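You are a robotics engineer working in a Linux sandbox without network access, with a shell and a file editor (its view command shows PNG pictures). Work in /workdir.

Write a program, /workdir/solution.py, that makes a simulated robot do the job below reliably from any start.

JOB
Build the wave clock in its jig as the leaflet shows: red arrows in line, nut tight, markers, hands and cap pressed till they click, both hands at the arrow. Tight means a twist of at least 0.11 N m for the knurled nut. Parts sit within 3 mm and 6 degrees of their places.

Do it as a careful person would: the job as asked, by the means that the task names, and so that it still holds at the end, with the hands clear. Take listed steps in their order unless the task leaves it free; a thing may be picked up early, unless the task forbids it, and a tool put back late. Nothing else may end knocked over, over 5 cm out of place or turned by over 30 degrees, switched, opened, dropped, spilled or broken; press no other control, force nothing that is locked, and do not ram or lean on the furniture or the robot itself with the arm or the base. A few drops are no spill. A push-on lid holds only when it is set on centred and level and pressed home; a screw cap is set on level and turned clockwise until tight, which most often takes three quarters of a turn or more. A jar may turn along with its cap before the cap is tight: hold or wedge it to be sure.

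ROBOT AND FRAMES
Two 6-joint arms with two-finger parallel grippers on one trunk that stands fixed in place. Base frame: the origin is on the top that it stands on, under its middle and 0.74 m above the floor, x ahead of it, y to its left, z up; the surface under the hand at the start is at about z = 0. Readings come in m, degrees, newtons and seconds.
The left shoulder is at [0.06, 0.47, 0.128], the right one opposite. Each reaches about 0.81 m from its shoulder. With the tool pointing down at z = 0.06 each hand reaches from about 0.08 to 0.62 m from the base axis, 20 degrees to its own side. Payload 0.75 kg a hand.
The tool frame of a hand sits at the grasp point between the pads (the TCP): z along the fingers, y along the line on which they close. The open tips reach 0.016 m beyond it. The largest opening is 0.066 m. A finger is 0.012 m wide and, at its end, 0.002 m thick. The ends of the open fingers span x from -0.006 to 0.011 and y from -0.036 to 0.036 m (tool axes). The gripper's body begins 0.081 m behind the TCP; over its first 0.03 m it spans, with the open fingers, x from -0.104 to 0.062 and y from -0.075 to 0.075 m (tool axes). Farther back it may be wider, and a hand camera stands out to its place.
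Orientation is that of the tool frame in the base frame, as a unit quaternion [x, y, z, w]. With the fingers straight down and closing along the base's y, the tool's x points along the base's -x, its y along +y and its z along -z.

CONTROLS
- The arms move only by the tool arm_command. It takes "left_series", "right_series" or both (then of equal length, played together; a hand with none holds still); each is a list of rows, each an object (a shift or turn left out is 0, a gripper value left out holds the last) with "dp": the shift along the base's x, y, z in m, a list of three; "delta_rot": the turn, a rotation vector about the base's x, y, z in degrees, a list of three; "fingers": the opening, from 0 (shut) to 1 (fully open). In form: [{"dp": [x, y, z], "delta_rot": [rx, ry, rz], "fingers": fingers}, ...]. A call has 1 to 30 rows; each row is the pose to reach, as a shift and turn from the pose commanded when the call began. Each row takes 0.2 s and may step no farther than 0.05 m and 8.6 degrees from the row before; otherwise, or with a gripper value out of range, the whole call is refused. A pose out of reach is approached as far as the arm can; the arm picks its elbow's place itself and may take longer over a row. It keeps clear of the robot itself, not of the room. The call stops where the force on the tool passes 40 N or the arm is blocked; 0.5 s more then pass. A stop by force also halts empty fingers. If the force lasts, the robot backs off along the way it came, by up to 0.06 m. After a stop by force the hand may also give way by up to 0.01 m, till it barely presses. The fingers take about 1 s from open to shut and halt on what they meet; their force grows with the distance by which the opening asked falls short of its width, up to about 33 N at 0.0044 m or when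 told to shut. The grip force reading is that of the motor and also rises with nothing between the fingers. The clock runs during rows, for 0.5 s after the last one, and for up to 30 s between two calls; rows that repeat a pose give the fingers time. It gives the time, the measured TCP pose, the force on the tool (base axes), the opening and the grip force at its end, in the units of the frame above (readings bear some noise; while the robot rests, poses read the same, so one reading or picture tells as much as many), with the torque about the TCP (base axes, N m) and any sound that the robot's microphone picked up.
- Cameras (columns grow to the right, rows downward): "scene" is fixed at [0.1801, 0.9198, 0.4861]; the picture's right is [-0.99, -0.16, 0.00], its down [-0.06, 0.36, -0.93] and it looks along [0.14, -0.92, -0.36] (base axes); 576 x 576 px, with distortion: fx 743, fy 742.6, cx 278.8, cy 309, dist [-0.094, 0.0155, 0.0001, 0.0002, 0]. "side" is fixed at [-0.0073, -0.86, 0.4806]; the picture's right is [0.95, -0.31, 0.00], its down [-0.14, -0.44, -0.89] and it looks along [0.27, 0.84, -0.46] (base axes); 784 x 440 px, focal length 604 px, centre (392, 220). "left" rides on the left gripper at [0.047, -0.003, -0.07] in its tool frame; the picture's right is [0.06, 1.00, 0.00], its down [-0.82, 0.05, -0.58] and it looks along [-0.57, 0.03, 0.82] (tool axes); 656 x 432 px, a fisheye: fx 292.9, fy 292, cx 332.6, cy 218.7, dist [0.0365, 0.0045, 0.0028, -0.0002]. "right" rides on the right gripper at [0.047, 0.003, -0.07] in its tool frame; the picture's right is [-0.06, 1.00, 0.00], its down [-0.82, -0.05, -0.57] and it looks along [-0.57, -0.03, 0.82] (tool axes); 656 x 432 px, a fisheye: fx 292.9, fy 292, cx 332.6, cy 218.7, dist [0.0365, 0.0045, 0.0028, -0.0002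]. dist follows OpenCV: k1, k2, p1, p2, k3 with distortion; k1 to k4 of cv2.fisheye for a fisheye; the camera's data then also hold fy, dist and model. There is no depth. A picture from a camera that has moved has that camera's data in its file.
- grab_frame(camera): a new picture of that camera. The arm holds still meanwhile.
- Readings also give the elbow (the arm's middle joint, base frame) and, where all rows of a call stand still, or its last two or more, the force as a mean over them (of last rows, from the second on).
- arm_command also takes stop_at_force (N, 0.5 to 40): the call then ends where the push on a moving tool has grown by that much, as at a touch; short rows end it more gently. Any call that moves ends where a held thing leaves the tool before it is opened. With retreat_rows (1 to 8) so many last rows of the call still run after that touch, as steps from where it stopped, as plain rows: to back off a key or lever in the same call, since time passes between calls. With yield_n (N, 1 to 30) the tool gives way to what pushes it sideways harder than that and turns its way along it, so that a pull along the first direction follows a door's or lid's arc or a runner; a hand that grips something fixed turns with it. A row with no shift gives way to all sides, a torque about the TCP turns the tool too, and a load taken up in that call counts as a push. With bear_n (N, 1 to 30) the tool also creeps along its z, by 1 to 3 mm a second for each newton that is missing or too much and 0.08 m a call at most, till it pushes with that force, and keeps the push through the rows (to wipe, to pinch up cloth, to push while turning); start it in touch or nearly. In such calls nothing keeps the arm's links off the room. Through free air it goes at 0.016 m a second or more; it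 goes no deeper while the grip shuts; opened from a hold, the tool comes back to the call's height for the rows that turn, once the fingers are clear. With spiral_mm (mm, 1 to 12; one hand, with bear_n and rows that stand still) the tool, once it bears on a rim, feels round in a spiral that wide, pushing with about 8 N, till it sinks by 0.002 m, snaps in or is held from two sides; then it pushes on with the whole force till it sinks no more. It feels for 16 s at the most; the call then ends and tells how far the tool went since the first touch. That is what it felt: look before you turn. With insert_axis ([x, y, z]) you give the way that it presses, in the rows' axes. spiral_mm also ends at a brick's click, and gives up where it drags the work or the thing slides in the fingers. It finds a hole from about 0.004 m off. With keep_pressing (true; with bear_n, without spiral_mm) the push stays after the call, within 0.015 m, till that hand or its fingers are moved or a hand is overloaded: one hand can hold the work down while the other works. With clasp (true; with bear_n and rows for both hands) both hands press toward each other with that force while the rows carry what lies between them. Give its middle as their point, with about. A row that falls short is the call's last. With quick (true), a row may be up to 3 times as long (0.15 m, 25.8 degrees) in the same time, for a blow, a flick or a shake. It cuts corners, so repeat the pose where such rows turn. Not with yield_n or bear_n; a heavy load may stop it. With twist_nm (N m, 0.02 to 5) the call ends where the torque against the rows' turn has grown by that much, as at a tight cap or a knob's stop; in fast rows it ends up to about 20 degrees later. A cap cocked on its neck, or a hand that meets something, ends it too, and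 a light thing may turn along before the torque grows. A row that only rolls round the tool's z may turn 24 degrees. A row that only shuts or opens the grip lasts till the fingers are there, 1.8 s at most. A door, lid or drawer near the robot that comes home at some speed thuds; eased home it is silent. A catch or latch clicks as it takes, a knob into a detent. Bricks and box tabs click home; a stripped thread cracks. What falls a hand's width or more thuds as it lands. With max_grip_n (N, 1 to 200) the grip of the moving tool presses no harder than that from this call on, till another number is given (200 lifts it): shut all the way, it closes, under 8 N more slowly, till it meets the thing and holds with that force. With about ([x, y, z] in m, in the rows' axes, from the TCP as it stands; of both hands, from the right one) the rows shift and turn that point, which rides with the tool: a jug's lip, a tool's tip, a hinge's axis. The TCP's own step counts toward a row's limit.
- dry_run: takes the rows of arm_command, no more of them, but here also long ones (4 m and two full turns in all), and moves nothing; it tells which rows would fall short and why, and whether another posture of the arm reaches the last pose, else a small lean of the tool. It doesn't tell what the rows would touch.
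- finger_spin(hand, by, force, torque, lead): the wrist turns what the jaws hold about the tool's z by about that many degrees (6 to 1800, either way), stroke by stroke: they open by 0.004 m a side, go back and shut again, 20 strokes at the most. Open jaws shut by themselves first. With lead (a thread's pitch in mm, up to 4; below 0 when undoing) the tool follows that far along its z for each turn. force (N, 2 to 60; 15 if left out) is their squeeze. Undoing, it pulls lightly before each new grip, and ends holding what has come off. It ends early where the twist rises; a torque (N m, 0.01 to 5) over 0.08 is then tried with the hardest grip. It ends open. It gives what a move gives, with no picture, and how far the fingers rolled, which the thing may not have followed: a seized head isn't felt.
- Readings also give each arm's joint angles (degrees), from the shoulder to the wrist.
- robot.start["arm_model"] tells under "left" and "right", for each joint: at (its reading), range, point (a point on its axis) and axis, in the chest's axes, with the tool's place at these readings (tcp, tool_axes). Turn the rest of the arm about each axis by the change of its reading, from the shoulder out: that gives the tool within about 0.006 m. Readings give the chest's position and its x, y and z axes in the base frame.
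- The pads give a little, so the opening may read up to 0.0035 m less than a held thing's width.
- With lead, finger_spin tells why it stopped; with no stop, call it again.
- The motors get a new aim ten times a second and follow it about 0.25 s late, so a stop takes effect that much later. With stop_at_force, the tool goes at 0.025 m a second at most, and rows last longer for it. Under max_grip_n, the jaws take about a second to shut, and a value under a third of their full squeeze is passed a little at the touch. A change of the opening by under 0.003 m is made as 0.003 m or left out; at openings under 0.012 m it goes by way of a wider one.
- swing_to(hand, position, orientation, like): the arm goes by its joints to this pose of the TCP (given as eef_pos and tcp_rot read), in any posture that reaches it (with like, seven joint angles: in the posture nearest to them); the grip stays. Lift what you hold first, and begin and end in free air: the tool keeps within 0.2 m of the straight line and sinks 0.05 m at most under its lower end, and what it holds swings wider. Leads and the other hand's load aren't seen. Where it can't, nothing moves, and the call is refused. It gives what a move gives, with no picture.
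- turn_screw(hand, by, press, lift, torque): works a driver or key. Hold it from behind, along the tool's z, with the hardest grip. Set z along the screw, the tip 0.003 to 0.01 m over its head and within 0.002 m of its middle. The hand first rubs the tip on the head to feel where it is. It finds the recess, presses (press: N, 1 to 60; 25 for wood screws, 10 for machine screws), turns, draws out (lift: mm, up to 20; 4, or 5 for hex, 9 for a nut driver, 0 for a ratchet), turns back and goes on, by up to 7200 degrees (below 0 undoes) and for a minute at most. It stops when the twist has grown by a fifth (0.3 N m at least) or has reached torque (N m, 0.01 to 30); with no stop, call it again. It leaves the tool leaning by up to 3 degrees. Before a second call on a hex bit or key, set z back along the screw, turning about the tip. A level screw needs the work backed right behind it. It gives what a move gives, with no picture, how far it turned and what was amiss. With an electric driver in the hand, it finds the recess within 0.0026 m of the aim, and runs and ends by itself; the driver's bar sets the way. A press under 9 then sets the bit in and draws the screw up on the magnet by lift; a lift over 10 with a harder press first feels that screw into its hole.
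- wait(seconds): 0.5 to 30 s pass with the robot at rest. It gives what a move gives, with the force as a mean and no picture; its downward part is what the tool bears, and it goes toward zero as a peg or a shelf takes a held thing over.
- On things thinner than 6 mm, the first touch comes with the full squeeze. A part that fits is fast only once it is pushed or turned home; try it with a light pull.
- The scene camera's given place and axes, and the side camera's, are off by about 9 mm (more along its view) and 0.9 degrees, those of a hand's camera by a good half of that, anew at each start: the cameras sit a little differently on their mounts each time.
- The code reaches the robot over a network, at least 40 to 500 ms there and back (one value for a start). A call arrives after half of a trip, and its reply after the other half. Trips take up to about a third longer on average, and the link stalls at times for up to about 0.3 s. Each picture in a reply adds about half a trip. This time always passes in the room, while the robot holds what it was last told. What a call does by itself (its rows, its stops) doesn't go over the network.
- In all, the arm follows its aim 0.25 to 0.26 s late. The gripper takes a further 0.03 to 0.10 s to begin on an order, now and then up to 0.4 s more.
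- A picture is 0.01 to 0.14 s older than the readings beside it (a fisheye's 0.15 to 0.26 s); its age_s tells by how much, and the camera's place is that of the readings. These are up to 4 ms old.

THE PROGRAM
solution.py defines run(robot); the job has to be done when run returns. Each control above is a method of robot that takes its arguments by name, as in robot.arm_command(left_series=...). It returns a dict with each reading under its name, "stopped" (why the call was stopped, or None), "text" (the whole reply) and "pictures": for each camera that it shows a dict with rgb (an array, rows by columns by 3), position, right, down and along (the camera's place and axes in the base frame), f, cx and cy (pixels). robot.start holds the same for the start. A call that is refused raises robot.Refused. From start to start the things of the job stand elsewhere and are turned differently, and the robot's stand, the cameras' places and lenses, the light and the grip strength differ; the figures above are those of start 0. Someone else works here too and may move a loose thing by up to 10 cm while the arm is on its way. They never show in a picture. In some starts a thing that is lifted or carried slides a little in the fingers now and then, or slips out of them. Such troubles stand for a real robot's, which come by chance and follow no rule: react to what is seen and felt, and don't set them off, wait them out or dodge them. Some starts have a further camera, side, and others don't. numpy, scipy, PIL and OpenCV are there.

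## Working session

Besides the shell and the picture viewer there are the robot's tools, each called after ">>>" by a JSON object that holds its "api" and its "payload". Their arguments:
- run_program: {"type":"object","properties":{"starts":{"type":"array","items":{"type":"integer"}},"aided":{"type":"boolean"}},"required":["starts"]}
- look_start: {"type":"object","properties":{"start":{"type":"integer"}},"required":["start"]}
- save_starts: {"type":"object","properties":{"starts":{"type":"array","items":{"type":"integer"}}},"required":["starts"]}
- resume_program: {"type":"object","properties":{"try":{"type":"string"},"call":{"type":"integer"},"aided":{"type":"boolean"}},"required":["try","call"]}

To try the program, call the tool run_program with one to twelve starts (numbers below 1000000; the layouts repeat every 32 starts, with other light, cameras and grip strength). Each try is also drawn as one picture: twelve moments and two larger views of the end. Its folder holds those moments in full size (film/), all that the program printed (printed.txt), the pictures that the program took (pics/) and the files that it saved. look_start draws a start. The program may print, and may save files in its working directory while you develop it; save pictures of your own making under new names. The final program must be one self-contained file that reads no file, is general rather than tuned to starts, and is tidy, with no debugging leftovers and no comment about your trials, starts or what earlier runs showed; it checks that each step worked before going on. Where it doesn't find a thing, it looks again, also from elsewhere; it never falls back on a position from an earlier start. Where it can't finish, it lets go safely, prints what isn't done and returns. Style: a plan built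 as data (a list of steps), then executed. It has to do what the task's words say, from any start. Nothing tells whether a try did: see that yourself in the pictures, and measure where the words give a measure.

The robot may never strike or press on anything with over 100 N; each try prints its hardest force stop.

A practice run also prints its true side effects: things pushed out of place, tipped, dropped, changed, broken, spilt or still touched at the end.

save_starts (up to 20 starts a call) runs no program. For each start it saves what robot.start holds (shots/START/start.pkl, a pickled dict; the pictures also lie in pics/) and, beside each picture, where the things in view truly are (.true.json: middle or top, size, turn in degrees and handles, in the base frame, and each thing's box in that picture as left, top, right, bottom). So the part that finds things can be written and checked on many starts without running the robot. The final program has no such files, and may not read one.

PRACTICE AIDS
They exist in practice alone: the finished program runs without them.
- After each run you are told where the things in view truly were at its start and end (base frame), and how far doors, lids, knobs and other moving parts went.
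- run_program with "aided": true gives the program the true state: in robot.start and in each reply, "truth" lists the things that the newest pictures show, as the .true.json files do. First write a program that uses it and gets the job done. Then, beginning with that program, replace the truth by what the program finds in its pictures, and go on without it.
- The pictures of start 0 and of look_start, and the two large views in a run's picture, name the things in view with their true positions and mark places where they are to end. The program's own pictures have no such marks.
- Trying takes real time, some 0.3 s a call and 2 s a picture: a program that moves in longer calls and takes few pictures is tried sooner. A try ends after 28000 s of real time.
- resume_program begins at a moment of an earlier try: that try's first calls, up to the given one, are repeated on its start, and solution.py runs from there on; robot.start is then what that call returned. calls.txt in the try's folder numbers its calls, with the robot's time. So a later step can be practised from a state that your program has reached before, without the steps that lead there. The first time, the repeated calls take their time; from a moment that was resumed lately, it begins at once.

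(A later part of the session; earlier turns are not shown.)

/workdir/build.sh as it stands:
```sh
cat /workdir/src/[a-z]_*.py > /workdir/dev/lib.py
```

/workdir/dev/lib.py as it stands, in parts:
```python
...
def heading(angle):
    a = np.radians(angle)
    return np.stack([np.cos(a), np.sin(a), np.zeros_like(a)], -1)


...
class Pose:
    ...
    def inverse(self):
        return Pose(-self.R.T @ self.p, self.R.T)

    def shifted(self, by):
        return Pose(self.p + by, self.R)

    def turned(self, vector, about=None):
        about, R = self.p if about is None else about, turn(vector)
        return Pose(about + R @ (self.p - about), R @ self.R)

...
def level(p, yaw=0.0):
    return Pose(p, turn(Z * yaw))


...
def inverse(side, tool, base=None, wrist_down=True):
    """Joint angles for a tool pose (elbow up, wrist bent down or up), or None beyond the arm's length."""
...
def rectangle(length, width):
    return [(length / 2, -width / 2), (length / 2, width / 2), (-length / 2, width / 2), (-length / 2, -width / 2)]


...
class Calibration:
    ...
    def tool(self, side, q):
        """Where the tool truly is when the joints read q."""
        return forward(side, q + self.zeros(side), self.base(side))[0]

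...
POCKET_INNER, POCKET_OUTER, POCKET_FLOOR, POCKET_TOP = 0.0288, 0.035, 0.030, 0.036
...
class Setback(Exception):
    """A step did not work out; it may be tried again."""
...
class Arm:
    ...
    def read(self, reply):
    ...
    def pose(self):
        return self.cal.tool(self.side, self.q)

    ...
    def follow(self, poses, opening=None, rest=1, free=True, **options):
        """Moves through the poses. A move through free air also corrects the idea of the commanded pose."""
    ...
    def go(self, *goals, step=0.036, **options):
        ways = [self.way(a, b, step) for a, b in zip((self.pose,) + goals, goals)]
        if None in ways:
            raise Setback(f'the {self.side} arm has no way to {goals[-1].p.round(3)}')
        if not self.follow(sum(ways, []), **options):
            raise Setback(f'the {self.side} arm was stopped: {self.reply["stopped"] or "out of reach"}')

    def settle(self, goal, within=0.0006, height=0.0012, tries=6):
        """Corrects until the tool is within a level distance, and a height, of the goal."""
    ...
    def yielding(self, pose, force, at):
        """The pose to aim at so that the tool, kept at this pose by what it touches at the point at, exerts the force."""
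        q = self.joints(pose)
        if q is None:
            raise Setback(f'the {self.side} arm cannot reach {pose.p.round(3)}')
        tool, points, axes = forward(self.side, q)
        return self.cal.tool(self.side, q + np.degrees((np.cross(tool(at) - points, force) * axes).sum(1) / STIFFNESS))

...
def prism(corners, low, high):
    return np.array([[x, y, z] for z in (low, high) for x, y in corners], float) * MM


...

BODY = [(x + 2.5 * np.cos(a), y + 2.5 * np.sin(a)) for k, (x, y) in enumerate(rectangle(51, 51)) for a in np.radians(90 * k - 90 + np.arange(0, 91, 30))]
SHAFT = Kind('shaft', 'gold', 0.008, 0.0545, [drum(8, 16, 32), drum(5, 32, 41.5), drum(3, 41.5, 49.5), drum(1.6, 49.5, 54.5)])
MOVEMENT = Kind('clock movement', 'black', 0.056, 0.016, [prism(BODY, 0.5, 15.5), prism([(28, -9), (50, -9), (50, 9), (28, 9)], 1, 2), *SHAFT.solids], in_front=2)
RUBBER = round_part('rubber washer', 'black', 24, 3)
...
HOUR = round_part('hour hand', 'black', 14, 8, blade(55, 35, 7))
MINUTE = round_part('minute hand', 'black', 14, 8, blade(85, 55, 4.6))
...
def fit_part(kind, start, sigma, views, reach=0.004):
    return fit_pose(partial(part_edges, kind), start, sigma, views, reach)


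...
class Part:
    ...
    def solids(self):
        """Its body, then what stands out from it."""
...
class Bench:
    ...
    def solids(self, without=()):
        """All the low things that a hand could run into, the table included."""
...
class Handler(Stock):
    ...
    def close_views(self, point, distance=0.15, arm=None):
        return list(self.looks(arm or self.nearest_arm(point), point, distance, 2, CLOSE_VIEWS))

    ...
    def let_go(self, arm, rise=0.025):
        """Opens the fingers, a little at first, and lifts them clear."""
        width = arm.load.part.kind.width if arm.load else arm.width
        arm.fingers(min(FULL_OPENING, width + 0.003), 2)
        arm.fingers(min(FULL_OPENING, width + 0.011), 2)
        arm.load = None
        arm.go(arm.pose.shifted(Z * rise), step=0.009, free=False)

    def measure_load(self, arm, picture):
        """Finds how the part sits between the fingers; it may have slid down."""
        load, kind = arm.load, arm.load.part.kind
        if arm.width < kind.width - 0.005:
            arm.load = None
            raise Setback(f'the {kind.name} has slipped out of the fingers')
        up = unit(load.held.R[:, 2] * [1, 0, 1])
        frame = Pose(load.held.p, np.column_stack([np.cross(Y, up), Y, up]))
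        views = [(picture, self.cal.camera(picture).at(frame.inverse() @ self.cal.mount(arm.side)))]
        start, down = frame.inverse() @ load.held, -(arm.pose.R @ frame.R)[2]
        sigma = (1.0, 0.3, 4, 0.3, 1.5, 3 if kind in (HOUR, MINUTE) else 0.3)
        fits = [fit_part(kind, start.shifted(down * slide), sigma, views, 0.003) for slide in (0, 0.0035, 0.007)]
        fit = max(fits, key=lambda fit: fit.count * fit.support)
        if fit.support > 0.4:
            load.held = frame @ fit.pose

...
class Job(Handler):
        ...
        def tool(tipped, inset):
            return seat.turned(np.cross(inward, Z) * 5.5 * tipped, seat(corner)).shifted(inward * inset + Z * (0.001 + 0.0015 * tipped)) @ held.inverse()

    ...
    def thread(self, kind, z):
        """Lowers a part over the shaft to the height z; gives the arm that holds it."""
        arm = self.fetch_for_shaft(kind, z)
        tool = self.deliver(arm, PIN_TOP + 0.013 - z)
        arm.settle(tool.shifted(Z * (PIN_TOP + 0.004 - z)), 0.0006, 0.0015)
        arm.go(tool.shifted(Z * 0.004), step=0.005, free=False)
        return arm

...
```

```bash
cd /workdir; cat src/k_job.py; cat dev/tr.py
```

```text
# ---------------------------------------------------------------- the job

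MOVEMENT_TOP, SHOULDER_TOP, PIN_TOP = (POCKET_FLOOR + z for z in (0.016, 0.032, 0.0545))
FACE = POST_TOP + DIAL_THICKNESS
DIAL = Kind('dial', 'steel', DIAL_THICKNESS, DIAL_THICKNESS, [drum(2000 * DIAL_RADIUS, -6, 0)[k::4] for k in range(4)])
DIAL_LEAN = 6.5


def clicked(reply):
    return 'click' in reply['text']


def drawn_back(tool):
    return tool.shifted(-0.055 * unit(tool.R[:, 2] * [1, 1, 0]))


class Job(Handler):
    """The leaflet's steps. Each raises Setback unless it has seen or felt that it worked."""
    clock_base = 'jig'

    def fitted(self, kind):
        return next(part for part in self.parts if part.kind is kind and part.fitted)

    def on_shaft(self, z):
        """The pose on the shaft at a height, facing the arrow."""
        return level([*self.fitted(MOVEMENT).pose.p[:2], z], self.places[self.clock_base].yaw)

    def fetch_for_shaft(self, kind, z):
        return self.fetch(kind, self.clock_base, self.places[self.clock_base].inverse() @ self.on_shaft(z))

    def record(self, part, pose):
        part.pose, part.fitted = pose, True
        self.parts.append(part)

    def take_in_bench(self):
        self.survey(KIT, self.scenes())

    def fit_movement(self):
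        """Dips one corner into the pocket, slides it against the walls and lays the movement flat."""
        arm = self.fetch(MOVEMENT, 'jig', level(Z * (POCKET_FLOOR + 0.0035)))
        self.deliver(arm, 0.025)
        part, held, seat = arm.load.part, arm.load.held, self.places['jig'] @ level(Z * POCKET_FLOOR)
        corner = np.array([-0.028, -0.028 * SENSE[arm.side], 0])
        inward = seat.R @ unit(-corner)

        def tool(tipped, inset):
            return seat.turned(np.cross(inward, Z) * 5.5 * tipped, seat(corner)).shifted(inward * inset + Z * (0.001 + 0.0015 * tipped)) @ held.inverse()

        arm.settle(tool(1, 0.004).shifted(Z * 0.009), 0.0008)
        arm.go(tool(1, 0.004), step=0.003, free=False)
        arm.follow([arm.yielding(tool(1, 0.004 * (1 - k)), -k * (1.5 * inward + 0.5 * Z), held(corner)) for k in (0.3, 0.6, 1, 1)], free=False)
        arm.follow([arm.yielding(tool(1 - k, 0), -1.5 * inward - (0.5 + 3 * k) * Z, held.p) for k in (0.2, 0.4, 0.6, 0.8, 1, 1)], free=False)
        arm.go(arm.pose, free=False)
        self.let_go(arm, 0.04)
        part.pose = seat
        self.parts.append(part)
        views = list(map(self.view, self.close_views(seat(Z * 0.02), 0.18, arm)))
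        starts = [seat, seat.shifted(Z * 0.006)] + [seat.shifted(Z * 0.003).turned(heading(k) * 5) for k in range(0, 360, 90)]
        fit = max((fit_part(MOVEMENT, start, (2, 2, 2, 2, 2, 2), views) for start in starts), key=lambda fit: fit.count)
        part.pose = fit.pose
        if fit.support < 0.4 or abs(fit.pose.p[2] - POCKET_FLOOR) > 0.0015 or fit.pose.tilt > 2:
            raise Setback('the movement does not lie flat in the pocket')
        part.pose, part.fitted = fit_part(MOVEMENT, level([*fit.pose.p[:2], POCKET_FLOOR], fit.pose.yaw), (1, 1, 0.2, 0.01, 0.01, 1), views, 0.001).pose, True

    def thread(self, kind, z):
        """Lowers a part over the shaft to the height z; gives the arm that holds it."""
        arm = self.fetch_for_shaft(kind, z)
        tool = self.deliver(arm, PIN_TOP + 0.013 - z)
        arm.settle(tool.shifted(Z * (PIN_TOP + 0.004 - z)), 0.0006, 0.0015)
        arm.go(tool.shifted(Z * 0.004), step=0.005, free=False)
        return arm

    def fit_washer(self, kind, seat):
        """Threads a washer on the shaft and tamps it down, which also tells how high it sits."""
        arm = self.thread(kind, seat + 0.006)
        part = arm.load.part
        arm.go(self.aim(arm), step=0.003, free=False)
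        self.let_go(arm, 0.015)
        height, _ = self.press(self.on_shaft(seat + kind.height).p, 0.013, 4, 0.014, [self.fitted(MOVEMENT)])
        if abs(height) > 0.003:
            raise Setback(f'the {kind.name} does not sit on its seat')
        self.record(part, self.on_shaft(seat))

    def clear_jig(self):
        """Takes away the loose parts that the dial would cover."""
        for _ in range(len(self.parts)):
            covered = [part for part in self.loose() if norm((part.middle - self.places['jig'].p)[:2]) < DIAL_RADIUS + 0.025]
            for arm in self.arms.values():
                if arm.load:
                    self.set_down(arm)
            if not covered:
                return
            if self.inspect(covered[0]):
                self.restage(covered[0])
        raise Setback('the jig could not be cleared')

    def dial_over_seat(self, held, height):
        """The left tool's pose that holds the dial at a height over its seat, its far side leaning down."""
        tool = self.on_shaft(FACE) @ held.inverse()
        return tool.turned(np.cross(Z, unit(tool.R[:, 2])) * DIAL_LEAN, self.on_shaft(FACE).p).shifted(Z * height)

    def dial_carry(self, tool, held):
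        """The tool poses that carry the dial from its stand to above its seat."""
        start, end = tool.shifted(Z * 0.08) @ held, self.dial_over_seat(held, 0.06) @ held
        return [start.towards(end, part) @ held.inverse() for part in (0, 0.25, 0.5, 0.75, 1)]

    def plan_dial_grip(self):
        """The left tool's pose at the dial's rim, and the dial's pose in that tool, that leave most room on the whole way."""
        arm, dial, solids, best = self.left, self.places['dial'], self.solids(['dial']), (0.0, None)
        rim = np.vstack(DIAL.solids)
        for skew, side, roll in itertools.product((0, 15, -15, 30, -30, 45, -45), range(0, 360, 5), (90, -90)):
            tool = Pose(dial.p + 0.092 * heading(side) + Z * 0.0205, attitude(side + 180 + skew, 80, roll))
            held = tool.inverse() @ dial.shifted(Z * 0.0235).turned(heading(side + 270 + skew) * 10, tool.p)
            end = self.dial_over_seat(held, 0.011)
            poses = [tool, drawn_back(tool), end, drawn_back(end)] + self.dial_carry(tool, held)
            if not all(map(arm.reaches, poses)):
                continue
            joints = np.array([arm.joints(pose) for pose in poses])
            room = min(0.02, (joints[:, 2].min() - 30) / 1000, (np.abs(joints[:, 4]).min() - 10) / 700, (JOINT_RANGE[:, 1] - joints).min() / 400) - abs(skew) / 9000
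            for k, pose in enumerate(poses):
                if room > best[0]:
                    low = [solid for solid in solids[1:] if k > 1 or solid is not self.stand]
                    room = min(room, self.headroom(arm, pose), gap(low, pose(hand_points(FULL_OPENING))), gap(low, *limb_balls(self.cal, 'left', joints[k])),
                               gap(self.tall_solids(), (pose @ held)(rim)) if k > 3 else 1)
            if room > best[0]:
                best = room, (tool, held)
        if not best[1]:
            raise Setback('the left hand finds no way to take the dial to the jig')
        return best[1]

    def grip_dial(self, tool, held):
        """Slides the open left hand over the dial's rim and shuts it."""
        arm = self.left
        arm.settle(drawn_back(tool), 0.001, 0.0015)
        arm.go(tool, step=0.01, free=False)
        arm.fingers(0, 8, max_grip_n=200)
        if not 0.003 < arm.width < 0.009:
            self.release_dial()
            raise Setback('the dial was not gripped')
        arm.load, arm.doubt = Load(Part(DIAL, self.places['dial']), held, 'jig', Pose()), 1.0

    def release_dial(self):
        """Lowers the dial's near rim on the opening finger and draws the hand back."""
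        arm = self.left
        for opening in (0.012, 0.024, 0.038, 0.052, FULL_OPENING):
            arm.fingers(opening, 2)
        arm.load = None
        arm.go(drawn_back(arm.pose), step=0.01, free=False)

    def watch_dial(self, expected, reach):
        """The dial's pose as the right camera sees it."""
        views = [self.view(self.right.look())]
        fit = fit_shape(partial(dial_shape, centre=False), expected, (6, 6, 6, 3, 3, 4), views, reach)
        fit = fit_shape(partial(dial_shape, centre=False), fit.pose, (2, 2, 2, 1, 1, 3), views, 0.004)
        if fit.support < 0.4:
            raise Setback('the dial is not where it should be')
        return fit.pose

    def fit_dial(self):
        """The left hand carries the dial by its rim; the right camera guides it over the shaft and on to the posts."""
        left, right = self.left, self.right
        if not left.load:
            self.refit('dial', self.close_views(self.places['dial'].p, 0.2, left))
            tool, held = self.plan_dial_grip()
            self.travel(left, drawn_back(tool).shifted(Z * 0.03), opening=FULL_OPENING)
            self.grip_dial(tool, held)
            del self.places['dial']
            left.go(*self.dial_carry(tool, held), step=0.02)
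        load = left.load
        left.settle(self.dial_over_seat(load.held, 0.06), 0.003, 0.003)
        in_the_way = [pillar(centre - Z * 0.08, 0.12, 0.16) for centre in (*limb_balls(self.cal, 'left', left.q)[0], left.pose(-Z * 0.06))]
        viewpoints = self.viewpoints(right, self.on_shaft(PIN_TOP).p, 0.21, [(pitch, roll, 0) for pitch in (0, 12, -12, 24) for roll in (0, 60, -60)])
        viewpoint = next((pose for pose in viewpoints if gap(in_the_way, pose(hand_points(FULL_OPENING))) > 0.01 and pose.p[2] > 0.16), None)
        if viewpoint is None:
            raise Setback('the right camera cannot watch the dial')
        right.go(right.pose.shifted(Z * max(0, viewpoint.p[2] - right.pose.p[2])), viewpoint, rest=2)
        for height, within in ((0.06, 0.01), (0.042, 0.001), (0.0165, 0.0005)):
            for _ in range(6):
                left.go(self.dial_over_seat(load.held, height), step=0.007, rest=2, free=height > 0.02)
                seen = self.watch_dial(left.pose @ load.held, 0.012 if height > 0.05 else 0.004)
                load.held = left.pose.inverse() @ seen
                if norm((seen(-Z * 0.003) - self.on_shaft(0).p)[:2]) < within:
                    break
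        left.go(self.dial_over_seat(load.held, 0.0095), step=0.003, rest=2, free=False)
        self.watch_dial(left.pose @ load.held, 0.004)
        self.release_dial()
        seen = self.watch_dial(self.on_shaft(FACE), 0.008)
        self.places['dial'] = level([*seen.p[:2], FACE], seen.yaw)
        self.travel(left, REST['left'], alone=False)
        if abs(seen.p[2] - FACE) > 0.002 or seen.tilt > 1.5 or abs(wrap(seen.yaw - self.places['jig'].yaw)) > 3:
            raise Setback('the dial does not lie right on its posts')
        self.clock_base = 'dial'

    def start_nut(self):
        arm = self.thread(NUT, SHOULDER_TOP)
        part = arm.load.part
        arm.go(self.aim(arm), step=0.003, free=False)
        self.let_go(arm, 0.03)
        self.record(part, self.on_shaft(SHOULDER_TOP))

    def tighten_nut(self):
        nut, arm = self.fitted(NUT), self.left
        R = attitude(bearing(nut.pose.p - SHOULDER['left']))
        tool = Pose(nut.pose.p + Z * (TIP + 0.0012), R)
        self.travel(arm, tool.shifted(Z * 0.035), opening=opening_for(NUT), rest=2)
        arm.look()
        arm.settle(tool.shifted(Z * 0.012), 0.0006)
        arm.go(tool, step=0.005)
        arm.settle(tool, 0.0006, 0.0008)
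        for _ in range(3):
            reply = arm.note(self.robot.finger_spin(hand=arm.side, by=900, force=15, torque=0.16, lead=1.0), True)
            arm.look()
        arm.go(arm.pose.shifted(Z * 0.04), step=0.01, free=False)

    def plan(self):
        return [('calibrating the arms', self.calibrate),
                ('finding the parts', self.take_in_bench),
                ('movement in the pocket', self.fit_movement),
                ('rubber washer on the shaft', partial(self.fit_washer, RUBBER, MOVEMENT_TOP)),
                ('room for the dial', self.clear_jig),
                ('dial on the posts, arrows in line', self.fit_dial),
                ('brass washer on the shaft', partial(self.fit_washer, BRASS, FACE)),
                ('nut on the shaft', self.start_nut),
                ('nut tight', self.tighten_nut)]
# practice harness: tracing, checkpoints
import sys,time,pickle,os,traceback,inspect as _i
import lib
from lib import *
from hx import Rec,mm,note
import dv
np.set_printoptions(precision=3,suppress=True,linewidth=190)
LOG=None; FITS=[]; RB=None
def log(*a): print(f'#{RB.n if RB else 0}',*a,file=LOG,flush=True)
def ps(p): return f'{mm(p.p)} yaw{p.yaw:.1f} tilt{p.tilt:.1f}'
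def caller():
    f=sys._getframe(2)
    while f.f_code.co_name.startswith('<') or f.f_code.co_name=='tried': f=f.f_back
    return f.f_code.co_name
def install():
    fp,fs,look,nt=lib.fit_part,lib.fit_shape,Arm.look,Arm.note
    def keep(who,what,start,f,views):
        FITS.append((RB.n,who,what,f,[(p.call,p.side,c,p.width) for p,c in views]))
        log('  fit',who,getattr(what,'name',None) or getattr(what,'func',what).__name__,'d',mm(f.pose.p-start.p),turn_of(f.pose.R@start.R.T).round(1),'sup %.2f/%d'%(f.support,f.count),'->',ps(f.pose) if who!='measure_load' else mm(f.pose.p))
    def fit_part(kind,start,sigma,views,reach=0.004):
        f=fp(kind,start,sigma,views,reach); who=caller()
        if who!='examine': keep(who,kind,start,f,views)
        return f
    def fit_shape(shape,start,sigma,views,reach=0.004):
        f=fs(shape,start,sigma,views,reach); keep(caller(),shape,start,f,views); return f
    lib.fit_part,lib.fit_shape=fit_part,fit_shape
    def look2(s): p=look(s); p.call=RB.n; return p
    Arm.look=look2
    def note2(s,reply,adrift=False):
        r=nt(s,reply,adrift); t=note(reply)
        if t or reply['stopped']: log('  NOTE',s.side,reply['stopped'],t,'at',mm(s.pose.p),'w',s.width)
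        return r
    Arm.note=note2
    ex=Stock.examine
    def examine(s,k,pl,y,P,known=None):
        r=ex(s,k,pl,y,P,known)
        if r[1] and (r[0]>0.45 or known):
            FITS.append((RB.n,'examine',k,Fit(r[1],0,r[0],0),[(p.call,p.side,c,p.width) for p,c in s.best_views(P,k.middle(r[1]))]))
            if len(P)<3: log('  examine',k.name,'%.2f'%r[0],ps(r[1]),'d',known and mm(r[1].p-known.p))
        return r
    Stock.examine=examine
    def wrapm(cls,name,fmt):
        m=getattr(cls,name)
        def w(s,*a,**k):
            t=time.process_time(); r=m(s,*a,**k); log(' ',name,fmt(s,r,*a,**k),'cpu%.1f'%(time.process_time()-t)); return r
        setattr(cls,name,w)
    def fm(s,r,part,base,goals,final=True):
        if not r: return f'{part.kind.name} {ps(part.pose)} {base} NONE'
        arm,tool,l=r; g=s.places[base]@l.goal@l.held.inverse()
        return f'{part.kind.name} {ps(part.pose)} {arm.side} lean {180-tool.tilt:.0f}/{180-g.tilt:.0f} depth {1000*(TIP-l.held(Z*part.kind.height/2)[2]):.1f} to {base} {ps(s.places[base]@l.goal)} q {arm.joints(tool).round()} {arm.joints(g).round()}'
    wrapm(Handler,'plan_move',fm)
    wrapm(Handler,'take',lambda s,r,arm,tool,l:f'w {arm.width}')
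    wrapm(Handler,'press',lambda s,r,*a,**k:f'height {r[0]*1000:.1f}')
    wrapm(Stock,'survey',lambda s,r,*a:str({k.name:s.missing(k) for k in KIT if s.missing(k)}))
    wrapm(Job,'plan_dial_grip',lambda s,r:f'{ps(r[0])} q {s.left.joints(r[0]).round()} {s.left.joints(s.dial_over_seat(r[1],.011)).round()}')
    lg=Handler.let_go
    def let_go(s,arm,*a):
        if arm.load: log('  let_go',ps(arm.pose@arm.load.held),'miss',mm(arm.pose.p-s.aim(arm).p))
        return lg(s,arm,*a)
    Handler.let_go=let_go
def save(job,name):
    robot=job.robot; job.robot=None; pics=job.cal.pictures; job.cal.pictures=[] if 'calib' not in name else pics
    for p in pics: p.forget()
    for a in job.arms.values(): a.robot=None; a.reply={k:v for k,v in a.reply.items() if k!='pictures'}
    pickle.dump((robot.n,job),open(f'ck_{name}.pkl','wb')); job.robot=robot; job.cal.pictures=pics
    for a in job.arms.values(): a.robot=robot
def begin(robot,ck=None):
    global LOG,RB
    LOG=open('log.txt','w'); install()
    if ck:
        n,job=pickle.load(open(ck,'rb')); RB=job.robot=Rec(robot,n)
        for a in job.arms.values(): a.robot=RB; a.read(robot.start)
    else: RB=Rec(robot); job=Job(RB)
    return job
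def end(job): job.cal.pictures=[]; pickle.dump((FITS,job.cal),open('fits.pkl','wb'))
def drive(robot,ck=None,first=0,last=99,tries=2):
    job=begin(robot,ck)
    try:
        for k,(name,action) in list(enumerate(job.plan()))[first:last+1]:
            for t in range(tries):
                log('STEP',k,name)
                try: action(); break
                except Setback as e:
                    log('SETBACK',e); print(f'#{RB.n} step {k} setback:',e)
                    if hasattr(job,'recover'): job.recover()
            else: print('gave up at',k,name); return
            save(job,f'{k}{"calib" if k==0 else ""}'); log('DONE',k,'clock',job.right.reply['clock'],job.left.reply['clock'])
        print('all done, call',RB.n)
    except Exception: print(traceback.format_exc()[-900:])
    finally: end(job)
```

```bash
cd /workdir; cat dev/hx.py dev/sf.py dev/hist.py dev/dv.py; ls runs | tail -8; ls runs/020_start7; cat solution.py
```

```text
# practice harness
import sys,time,pickle,os
from lib import *
import lib
class Rec:
    def __init__(s,r,n=0): s.r=r; s.start=r.start; s.n=n; s.Refused=r.Refused; s.f=open('replies.txt','w')
    def __getattr__(s,name):
        def f(**k):
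            o=getattr(s.r,name)(**k); s.n+=1
            if name!='grab_frame':
                opts={a:b for a,b in k.items() if 'series' not in a}; s.f.write(f'#{s.n} {name} {opts} {[len(b) for a,b in k.items() if "series" in a]}\n{o["text"]}\n'); s.f.flush()
            return o
        return f
def save(name,robot,state,arms):
    for a in arms.values(): a.robot=None
    for p in arms['left'].cal.pictures: p.forget()
    pickle.dump((robot.n,state),open(f'ck_{name}.pkl','wb'))
    for a in arms.values(): a.robot=robot
    print('checkpoint',name,'call',robot.n)
def load(path,robot):
    n,state=pickle.load(open(path,'rb')); return Rec(robot,n),state
TOUR=[(0.2,-22,0,0),(0.2,10,70,-20),(0.2,5,-70,20),(0.18,25,0,35),(0.2,-10,100,40),(0.17,20,-20,-40)]
def calibrate(A,cal):
    L,R=A['left'],A['right']
    for a in A.values():
        a.go(Pose([0.33,SHOULDER[a.side][1]*0.9,0.24],attitude(0,-15,0)),opening=0.066,rest=2)
        for w in (0.066,0.018):
            a.fingers(w,5); cal.absorb(a.look(),['fingers'])
        a.fingers(0.066,2)
    def first(p,kind,region):
        pose,sc=spot_landmark(cal,[p],kind,lambda c:(c[...,0]>region[0])&(c[...,0]<region[1])&(c[...,1]>region[2])&(c[...,1]<region[3]))
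        if kind in BOARDS: cal.add_landmark(kind,partial(board_shape,kind),pose); cal.absorb(p,[kind]); return
        pose=fit_shape(partial(dial_shape,hours=(),centre=False) if kind=='dial' else partial(jig_shape,turned=False),pose,(20,20,.01,.01,.01,.01),[(p,cal.camera(p))],0.02).pose
        yaw=spot_arrow(cal,[p],pose.p+Z*0.006*(kind=='jig'),0.07 if kind=='dial' else 0.13); print(kind,sc,pose.p,yaw)
        cal.add_landmark(kind,dial_shape if kind=='dial' else jig_shape,level(pose.p,yaw)); cal.absorb(p,[kind],8)
    def tour(a,T,names,views):
        for v in views:
            g=a.view_of(T,*v)
            if g.p[2]<0.11: g=g.shifted(Z*(0.11-g.p[2]))
            if g.p[0]>0.45 or g([-0.1,0,-0.08])[0]>0.56 or norm(g.p[:2])<0.22 or a.way(a.pose,g) is None: continue
            a.go(g,rest=2); p=a.look(); cal.absorb(p,names); p.forget()
    L.go(L.view_of(np.array([0.27,0.31,0.04]),0.33,-5),rest=2); first(L.look(),'dial',(0.05,0.5,0.15,0.5))
    tour(L,cal.landmark('dial').p,['dial'],TOUR)
    L.go(L.view_of(np.array([0.29,0.05,0.02]),0.35,-5),rest=2); first(L.look(),'jig',(0.1,0.5,-0.1,0.2))
    tour(L,cal.landmark('jig').p+Z*0.02,['jig','dial'],TOUR)
    L.go(Pose([0.27,0.33,0.2],attitude(-30)))
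    R.go(R.view_of(np.array([0.3,-0.19,0.01]),0.37,-10),rest=2); p=R.look(); first(p,'rack',(0.1,0.45,-0.4,-0.05)); first(p,'tray',(cal.landmark('rack').p[0]+0.06,0.6,-0.4,-0.05))
    tour(R,(cal.landmark('rack').p+cal.landmark('tray').p)/2,['rack','tray'],TOUR)
    tour(R,cal.landmark('rack').p,['rack','tray','jig'],TOUR[:3])
    tour(R,cal.landmark('jig').p+Z*0.02,['rack','tray','jig'],TOUR)
    for p in cal.pictures:
        if 'fingers' not in p.sightings: cal.absorb(p,['rack','tray','jig','dial']); p.forget()
    cal.solve(cal.pictures)
def to_mine(cal,T):
    tr={t['name']:np.array(t['centre']) for t in T}; tray=cal.landmark('tray')
    a=np.array([tr[k][:2] for k in('poured clock dial','rubber washer','brass washer','knurled nut')]); b=np.array([cal.landmark('dial').p[:2]]+[tray([x,-.025,0])[:2] for x in(-.09,-.03,.03)])
    A,B=a-a.mean(0),b-b.mean(0); yaw=np.degrees(np.arctan2((A[:,0]*B[:,1]-A[:,1]*B[:,0]).sum(),(A*B).sum())); P=level([0,0,0],yaw); P.p[:2]=b.mean(0)-P(np.r_[a.mean(0),0])[:2]; return P
def mm(v): return (np.asarray(v)*1000).round(1).tolist()
def note(o):
    skip=('left_','right_','chest','clock','left joints','right joints','truth')
    return [l for l in o['text'].split('\n') if l and not l.startswith(skip)]

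TIP=0.0156
def resume(path,robot):
    robot,state=load(path,robot)
    for a in state[1].values(): a.robot=robot; a.read(robot.start)
    return robot,state
def st(a,tag,goal): print(tag,mm(a.pose.p-goal.p),turn_of(a.pose.R@goal.R.T).round(1),'F',a.force,'w',a.width,a.reply[a.side+'_grip_force'],[t[:130] for t in note(a.reply)] or '')

def hold(low,pitch=0,delta=0):
    """part pose in the tool frame; the lowest tip corner is `low` above the part's origin"""
    R=attitude(delta,pitch); x0=0.002+pitch*1e-4; up=low+(0.0086-x0)*np.sin(np.radians(max(pitch,0)))
    return Pose(Z*up-R@[x0,0,TIP],R).inverse()
def pick(a,part,H,width,tag,lift=0.03,grip=200):
    g=part@H.inverse(); a.go(Pose([*g.p[:2],max(a.pose.p[2],0.1)],g.R),opening=min(0.066,width+0.014)); a.go(g.shifted(Z*0.02),step=0.025); a.settle(g.shifted(Z*0.02),0.001,0.002)
    a.go(g,step=0.007); a.settle(g,0.0008,0.0006); st(a,tag+' down',g); a.fingers(0,6,max_grip_n=grip); st(a,tag+' shut',g); H=a.pose.inverse()@part
    a.go(g.shifted(Z*lift),step=0.01,rest=2); return H
def inhand(a,kind,H,pics,tag,sig=(2,.3,.7,.3,2,2)):
    p=a.look(); cam=a.cal.camera(p).at(a.cal.mount(a.side)); f=fit_part(kind,H,sig,[(p,cam)]); pics[tag]=(p,cam,kind,f.pose)
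    print(tag,'in hand',mm(f.pose.p-H.p),turn_of(f.pose.R@H.R.T).round(1),'sup %.2f'%f.support,f.count); return f.pose
def seen(a,kind,pose,pics,tag,sig=(2,2,.01,.01,.01,3)):
    p=a.look(); cam=a.cal.camera(p); f=fit_part(kind,pose,sig,[(p,cam)]); pics[tag]=(p,cam,kind,f.pose)
    print(tag,'seen',mm(f.pose.p-pose.p),turn_of(f.pose.R@pose.R.T).round(1),'sup %.2f'%f.support,f.count); return f.pose
def dump(pics):
    from dv import crop,sheet
    if pics: sheet([crop(p,c,k,f,*((150,1) if k in(MOVEMENT,HOUR,MINUTE) else (75,2))) for p,c,k,f in pics.values()],'/workdir/tmp/m.png',cols=4,labels=list(pics))
def inhand2(a,kind,H,pics,tag,sig=(3,.3,4,.3,3,.5)):
    p=a.look(); cam=a.cal.camera(p).at(a.cal.mount(a.side))
    f=max((fit_part(kind,H.shifted(Z*dz),sig,[(p,cam)]) for dz in (0,.005)),key=lambda f:f.count); f=fit_part(kind,f.pose,sig,[(p,cam)],0.002); pics[tag]=(p,cam,kind,f.pose)
    print(tag,'in hand',mm(f.pose.p-H.p),turn_of(f.pose.R@H.R.T).round(1),'sup %.2f'%f.support,f.count,f.sigma.round(2)); return f.pose
# show fits: python sf.py run call[:who] ...
from dv import *
import sys,glob
def load(run):
    d=glob.glob(f'/workdir/runs/{run}*')[0]; return d,pickle.load(open(d+'/fits.pkl','rb'))[0]
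class P: pass
def pic(d,call,side):
    calls=[int(l.split()[0]) for l in open(d+'/calls.txt') if 'grab_frame' in l]; files=sorted((f for f in glob.glob(d+'/pics/*.png') if '/000_' not in f),key=lambda f:int(f.split('/')[-1].split('_')[0]))
    p=P(); p.rgb=cv2.imread(files[calls.index(call)-len(calls)])[:,:,::-1].copy(); return p
def views(d,V,cal):
    out=[]
    for c,side,cam,width in V:
        p=Picture.__new__(Picture); p.rgb=pic(d,c,side).rgb; p.side,p.width,p.cal,p.layers,p.lens,p.call=side,width,cal,{},cam,c; out.append((p,cam))
    return out
if __name__=='__main__':
  ims=[];lab=[]
  for spec in sys.argv[1:]:
    run,call,*who=spec.split(':'); d,F=load(run)
    S=[f for f in F if f[0]==int(call) and (not who or who[0] in f[1] or who[0] in getattr(f[2],'name',''))]
    n,w,what,f,V=max(S,key=lambda f:f[3].count or f[3].support) if len(who)<2 else S[int(who[1])]
    for c,side,cam,width in V:
        p=pic(d,c,side)
        if isinstance(what,Kind): im=crop(p,cam,what,f.pose,*((149,1) if what in POINTED else (49,3)))
        else:
            im=p.rgb
            for o,_ in what(f.pose.inverse()(cam.p)):
                for u in cam.project(f.pose(o.points)): cv2.circle(im,tuple(u.round().astype(int).tolist()),1,(255,0,255),-1)
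            im=cv2.resize(im,(455,299),interpolation=cv2.INTER_AREA)
        ims.append(im); lab.append(f'{run} #{c} {w[:8]} {f.support:.2f}')
  sheet(ims,cols=4 if max(i.shape[1] for i in ims)<310 else 3,labels=lab)
# python hist.py run first last side : true tool poses per call
from dv import *
import sys,re,glob,ast
from hx import mm
d=glob.glob(f'/workdir/runs/{sys.argv[1]}*')[0]; a,b,side=int(sys.argv[2]),int(sys.argv[3]),sys.argv[4]
cal=pickle.load(open(d+'/fits.pkl','rb'))[1]
if not isinstance(cal,Calibration): cal=pickle.load(open(d+'/ck_1.pkl','rb'))[1].cal
for blk in open(d+'/replies.txt').read().split('\n#'):
    head,*L=blk.lstrip('#').split('\n'); n=int(head.split()[0])
    if not a<=n<=b: continue
    r={}
    for l in L:
        k,_,v=l.partition(': ')
        try: r[k]=ast.literal_eval(v)
        except Exception: pass
    arm=Arm.__new__(Arm); arm.side,arm.cal=side,cal; arm.read(r); p=arm.pose
    print(head[:60].replace('arm_command ',''),r['clock'],'tip',mm(p([.0033,0,.0156])),turn_of(p.R@DOWN).round(1),'F',arm.force,'w',arm.width)
from lib import *
import lib, pickle, json, time
from base import sheet, start
np.set_printoptions(precision=3,suppress=True,linewidth=190)
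def truth(st): return json.load(open(f'/workdir/shots/{st}/pics/000_scene.true.json'))['things']
def draw_shape(p,cam,shape,pose,s=1):
    im=cv2.resize(p.rgb,None,fx=s,fy=s,interpolation=cv2.INTER_CUBIC)
    for o,_ in shown_sets(shape,pose,p,cam):
        for u in cam.project(pose(o.points)): cv2.circle(im,tuple(((u+.5)*s-.5).round().astype(int).tolist()),0,(255,0,0))
    e=shape_edges(shape,pose,p,cam,2)
    for u in e.pixels: cv2.circle(im,tuple(((u+.5)*s-.5).round().astype(int).tolist()),0,(0,255,255))
    return im
def report(cal):
    for n,b in cal.blocks.items():
        if n in cal.homes: l=cal.landmark(n); print(n,(l.p*1000).round(1),round(l.yaw,2),cal.agreement(n,cal.pictures))
        else: print(n,cal.x[b].round(2))
def crop(p,cam,kind,pose,r=40,s=4,gam=0.7):
    c=cam.project(pose([[0,0,kind.height/2]]))[0].round().astype(int); im=cv2.getRectSubPix(p.rgb,(2*r+1,2*r+1),(float(c[0]),float(c[1])))
    im=cv2.resize(((im/255.)**gam*255).astype(np.uint8),None,fx=s,fy=s,interpolation=cv2.INTER_CUBIC)
    for u in silhouette(kind,pose,cam)[1]: cv2.circle(im,tuple(((u-c+r+.5)*s-.5).round().astype(int).tolist()),1 if s>2 else 0,(255,0,255),-1)
    return im
def load_bench(run):
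    n,b=pickle.load(open(f'/workdir/runs/{run}/ck_cal.pkl','rb')); b.parts=[]
    if not hasattr(b,'places'):
        b.places={'table':Pose(),'leaflet':b.leaflet,**{n:b.cal.landmark(n) for n in b.cal.homes}}; b.shots=b.__dict__.pop('survey')
        for a in b.arms.values(): a.load=None
    st=int(run.split('start')[1])%32; T=truth(st)
    from hx import to_mine
    return b,T,to_mine(b.cal,T)

import copyreg
def kind_by(name): return next(v for v in vars(lib).values() if isinstance(v,Kind) and v.name==name)
copyreg.pickle(Kind,lambda k:(kind_by,(k.name,)))
019_start19
019_start28
019_start4
019_start6
020_start28
020_start4
020_start6
020_start7
calls.txt
ck_0calib.pkl
ck_1.pkl
film
film.png
fits.pkl
log.txt
pics
printed.txt
replies.txt
solution.py
import sys; sys.path.insert(0,'/workdir/dev')
from tr import *
def run(robot): drive(robot)
```

View /workdir/start0/pics/000_scene.png

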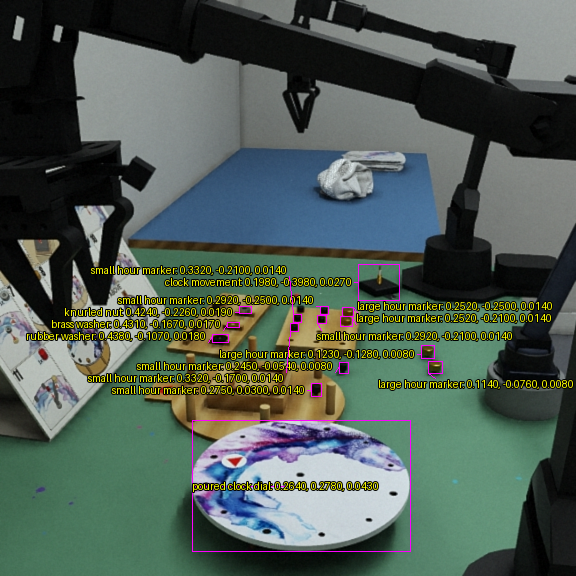

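```bash
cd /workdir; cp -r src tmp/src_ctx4
python - <<'E'
import re
p='src/k_job.py'; s=open(p).read()
old=s[s.index("        def tool(tipped, inset):"):s.index("    def thread(self, kind, z):")]
new='''        def tool(tipped, inset):
            return seat.turned(np.cross(inward, Z) * 5.5 * tipped, seat(corner)).shifted(inward * inset + Z * 0.0005) @ held.inverse()

        arm.settle(tool(1, 0.004).shifted(Z * 0.011), 0.0008)
        arm.go(tool(1, 0.004), step=0.003, free=False)
        arm.follow([arm.yielding(tool(1, 0.004 * (1 - k)), -k * (1.2 * inward + Z), held(corner)) for k in (0.3, 0.6, 1, 1)], free=False)
        arm.follow([arm.yielding(tool(1 - k, 0), -0.7 * inward - (1 + 3 * k) * Z, held.p) for k in (0.2, 0.4, 0.6, 0.8, 1, 1)], free=False)
        arm.go(arm.pose, free=False)
        self.let_go(arm, 0.04)
        part.pose = seat
        self.parts.append(part)
        views = list(map(self.view, self.close_views(seat(Z * 0.02), 0.18, arm)))
        fits = [fit_part(SHAFT, seat.shifted(Z * lift), (2, 2, 3, 3, 3, 0.01), views) for lift in (0, 0.005)]
        part.pose = max(fits, key=lambda fit: fit.count).pose
        if max(fit.support for fit in fits) < 0.5 or abs(part.pose.p[2] - POCKET_FLOOR) > 0.002 or part.pose.tilt > 2.5:
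            raise Setback('the movement does not lie flat in the pocket')
        part.pose, part.fitted = fit_part(SHAFT, level([*part.pose.p[:2], POCKET_FLOOR], seat.yaw), (1, 1, 0.5, 0.01, 0.01, 0.01), views, 0.002).pose, True

'''
s=s.replace(old,new); open(p,'w').write(s)
p='src/f_parts.py'; s=open(p).read()
s=s.replace("[prism(BODY, 0.5, 15.5), prism([(28, -9), (50, -9), (50, 9), (28, 9)], 1, 2), *SHAFT.solids]","[np.vstack([prism(BODY, 2, 14), prism(0.96 * BODY, 0.3, 15.7)]), prism([(28, -10), (50, -10), (50, 10), (28, 10)], 1, 2), *SHAFT.solids]")
s=s.replace("BODY = [(x + 2.5 * np.cos(a), y + 2.5 * np.sin(a)) for k, (x, y) in enumerate(rectangle(51, 51)) for a in np.radians(90 * k - 90 + np.arange(0, 91, 30))]","BODY = np.vstack([corner + 2.5 * heading(90 * k - np.arange(0, 91, 30.0))[:, :2] for k, corner in enumerate(rectangle(51, 51))])")
open(p,'w').write(s)
p='src/j_handling.py'; s=open(p).read()
s=s.replace("sigma = (1.0, 0.3, 4, 0.3, 1.5, 3 if kind in (HOUR, MINUTE) else 0.3)","sigma = (1.0, 0.3, 4, 0.3, 0.4 if kind is MOVEMENT else 1.5, 3 if kind in (HOUR, MINUTE) else 0.3)")
open(p,'w').write(s)
E
sh build.sh; cd dev; python -c "
from lib import *
print(BODY.round(1)[:6], MOVEMENT.solids[0].shape)"
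```

```text
[[ 28.  -25.5]
 [ 27.7 -26.8]
 [ 26.8 -27.7]
 [ 25.5 -28. ]
 [ 25.5  28. ]
 [ 26.8  27.7]] (64, 3)
```

>>> {"api": "run_program", "payload": {"starts": [7,28,6]}}

```text
start 7: the program ran to its end; ended at 858 s after 292 calls; force stops 0; side effects: clock nut is still touched; picture: runs/021_start7/film.png
truly, at the start (base frame, m): clock movement middle [0.312, -0.411, 0.027], turned 35.0 degrees; poured clock dial middle [0.262, 0.298, 0.043], turned -95.0 degrees; rubber washer middle [0.407, -0.141, 0.018], turned -88.0 degrees; brass washer middle [0.408, -0.201, 0.017], turned -88.0 degrees; knurled nut middle [0.41, -0.261, 0.019], turned -88.0 degrees; large hour marker middle [0.095, -0.017, 0.008], turned -29.0 degrees; large hour marker middle [0.252, -0.17, 0.014], turned -90.0 degrees; large hour marker middle [0.21, -0.12, 0.008], turned -91.0 degrees; large hour marker middle [0.136, -0.248, 0.008], turned -51.0 degrees; small hour marker middle [0.292, -0.13, 0.014], turned -90.0 degrees; small hour marker middle [0.292, -0.17, 0.014], turned -90.0 degrees; small hour marker middle [0.292, -0.21, 0.014], turned -90.0 degrees; small hour marker middle [0.277, -0.317, 0.008], turned -36.0 degrees; small hour marker middle [0.394, -0.067, 0.008], turned 31.0 degrees; small hour marker middle [0.332, -0.17, 0.014], turned -90.0 degrees; small hour marker middle [0.332, -0.21, 0.014], turned -90.0 degrees
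truly, at the end (base frame, m): clock movement middle [0.359, 0.052, 0.091], turned -90.0 degrees; poured clock dial middle [0.348, 0.052, 0.085], turned -91.0 degrees; rubber washer middle [0.348, 0.052, 0.081], turned -71.0 degrees; brass washer middle [0.348, 0.052, 0.089], turned -52.0 degrees; knurled nut middle [0.348, 0.052, 0.095], turned 17.0 degrees; large hour marker middle [0.095, -0.017, 0.008], turned -29.0 degrees; large hour marker middle [0.252, -0.17, 0.014], turned -90.0 degrees; large hour marker middle [0.21, -0.12, 0.008], turned -91.0 degrees; large hour marker middle [0.136, -0.248, 0.008], turned -51.0 degrees; small hour marker middle [0.292, -0.13, 0.014], turned -90.0 degrees; small hour marker middle [0.292, -0.17, 0.014], turned -90.0 degrees; small hour marker middle [0.292, -0.21, 0.014], turned -90.0 degrees; small hour marker middle [0.277, -0.317, 0.008], turned -36.0 degrees; small hour marker middle [0.459, -0.071, 0.008], turned 30.0 degrees; small hour marker middle [0.332, -0.17, 0.014], turned -90.0 degrees; small hour marker middle [0.332, -0.21, 0.014], turned -90.0 degrees
#170 step 4 setback: the small marker is no longer where it was seen
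all done, call 292

start 28: the program ran to its end; ended at 880 s after 314 calls; force stops 0; side effects: none; picture: runs/021_start28/film.png
truly, at the start (base frame, m): clock movement middle [0.306, -0.412, 0.027], turned 58.0 degrees; poured clock dial middle [0.154, 0.251, 0.043], turned -122.0 degrees; rubber washer middle [0.411, -0.143, 0.018], turned -82.0 degrees; brass washer middle [0.419, -0.203, 0.017], turned -82.0 degrees; knurled nut middle [0.427, -0.262, 0.019], turned -82.0 degrees; large hour marker middle [0.149, -0.064, 0.008], turned -65.0 degrees; large hour marker middle [0.032, -0.079, 0.008], turned 33.0 degrees; large hour marker middle [0.141, -0.225, 0.008], turned -110.0 degrees; large hour marker middle [0.159, -0.281, 0.014], turned -101.0 degrees; small hour marker middle [0.333, 0.03, 0.014], turned 70.0 degrees; small hour marker middle [0.123, -0.021, 0.008], turned -53.0 degrees; small hour marker middle [0.206, -0.25, 0.014], turned -101.0 degrees; small hour marker middle [0.199, -0.289, 0.014], turned -101.0 degrees; small hour marker middle [0.303, -0.114, 0.008], turned 105.0 degrees; small hour marker middle [0.297, -0.213, 0.006], turned 77.0 degrees; small hour marker middle [0.245, -0.257, 0.014], turned -101.0 degrees
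truly, at the end (base frame, m): clock movement middle [0.261, 0.049, 0.057], turned -90.0 degrees; poured clock dial middle [0.25, 0.049, 0.052], turned -90.0 degrees; rubber washer middle [0.25, 0.049, 0.048], turned -42.0 degrees; brass washer middle [0.25, 0.049, 0.056], turned 33.0 degrees; knurled nut middle [0.25, 0.049, 0.061], turned 0.0 degrees; large hour marker middle [0.149, -0.064, 0.008], turned -65.0 degrees; large hour marker middle [0.032, -0.079, 0.008], turned 33.0 degrees; large hour marker middle [0.141, -0.225, 0.008], turned -110.0 degrees; large hour marker middle [0.159, -0.281, 0.014], turned -101.0 degrees; small hour marker middle [0.222, -0.17, 0.014], turned -48.0 degrees; small hour marker middle [0.123, -0.021, 0.008], turned -53.0 degrees; small hour marker middle [0.206, -0.249, 0.014], turned -101.0 degrees; small hour marker middle [0.199, -0.289, 0.014], turned -101.0 degrees; small hour marker middle [0.303, -0.114, 0.008], turned 105.0 degrees; small hour marker middle [0.297, -0.213, 0.006], turned 77.0 degrees; small hour marker middle [0.245, -0.257, 0.014], turned -101.0 degrees
#132 step 2 setback: the movement does not lie flat in the pocket
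all done, call 314

start 6: the program ran to its end; ended at 747 s after 238 calls; force stops 0; side effects: clock works is still touched; picture: runs/021_start6/film.png
truly, at the start (base frame, m): clock movement middle [0.287, -0.346, 0.027], turned -15.0 degrees; poured clock dial middle [0.279, 0.329, 0.043], turned -115.0 degrees; rubber washer middle [0.41, -0.145, 0.018], turned -90.0 degrees; brass washer middle [0.41, -0.205, 0.017], turned -90.0 degrees; knurled nut middle [0.41, -0.265, 0.019], turned -90.0 degrees; large hour marker middle [0.163, -0.083, 0.008], turned 75.0 degrees; large hour marker middle [0.252, -0.17, 0.014], turned -90.0 degrees; large hour marker middle [0.102, -0.148, 0.008], turned -138.0 degrees; large hour marker middle [0.166, -0.303, 0.008], turned -93.0 degrees; small hour marker middle [0.384, -0.087, 0.008], turned -11.0 degrees; small hour marker middle [0.292, -0.17, 0.014], turned -90.0 degrees; small hour marker middle [0.292, -0.21, 0.014], turned -90.0 degrees; small hour marker middle [0.292, -0.25, 0.014], turned -90.0 degrees; small hour marker middle [0.37, -0.133, 0.006], turned 96.0 degrees; small hour marker middle [0.332, -0.17, 0.014], turned -90.0 degrees; small hour marker middle [0.332, -0.21, 0.014], turned -90.0 degrees
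truly, at the end (base frame, m): clock movement middle [0.361, 0.05, 0.057], turned -90.0 degrees; poured clock dial middle [0.349, 0.051, 0.052], turned -90.0 degrees; rubber washer middle [0.35, 0.051, 0.048], turned -70.0 degrees; brass washer middle [0.349, 0.05, 0.056], turned -51.0 degrees; knurled nut middle [0.35, 0.05, 0.062], turned 14.0 degrees; large hour marker middle [0.163, -0.083, 0.008], turned 75.0 degrees; large hour marker middle [0.252, -0.17, 0.014], turned -90.0 degrees; large hour marker middle [0.102, -0.148, 0.008], turned -138.0 degrees; large hour marker middle [0.166, -0.303, 0.008], turned -93.0 degrees; small hour marker middle [0.384, -0.087, 0.008], turned -11.0 degrees; small hour marker middle [0.292, -0.17, 0.014], turned -90.0 degrees; small hour marker middle [0.292, -0.21, 0.014], turned -90.0 degrees; small hour marker middle [0.292, -0.25, 0.014], turned -90.0 degrees; small hour marker middle [0.37, -0.133, 0.006], turned 96.0 degrees; small hour marker middle [0.332, -0.17, 0.014], turned -90.0 degrees; small hour marker middle [0.332, -0.21, 0.014], turned -90.0 degrees
#238 step 8 setback: the left arm has no way to [0.354 0.049 0.125]
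#238 step 8 setback: the left arm has no way to [0.354 0.05  0.114]
gave up at 8 nut tight
```

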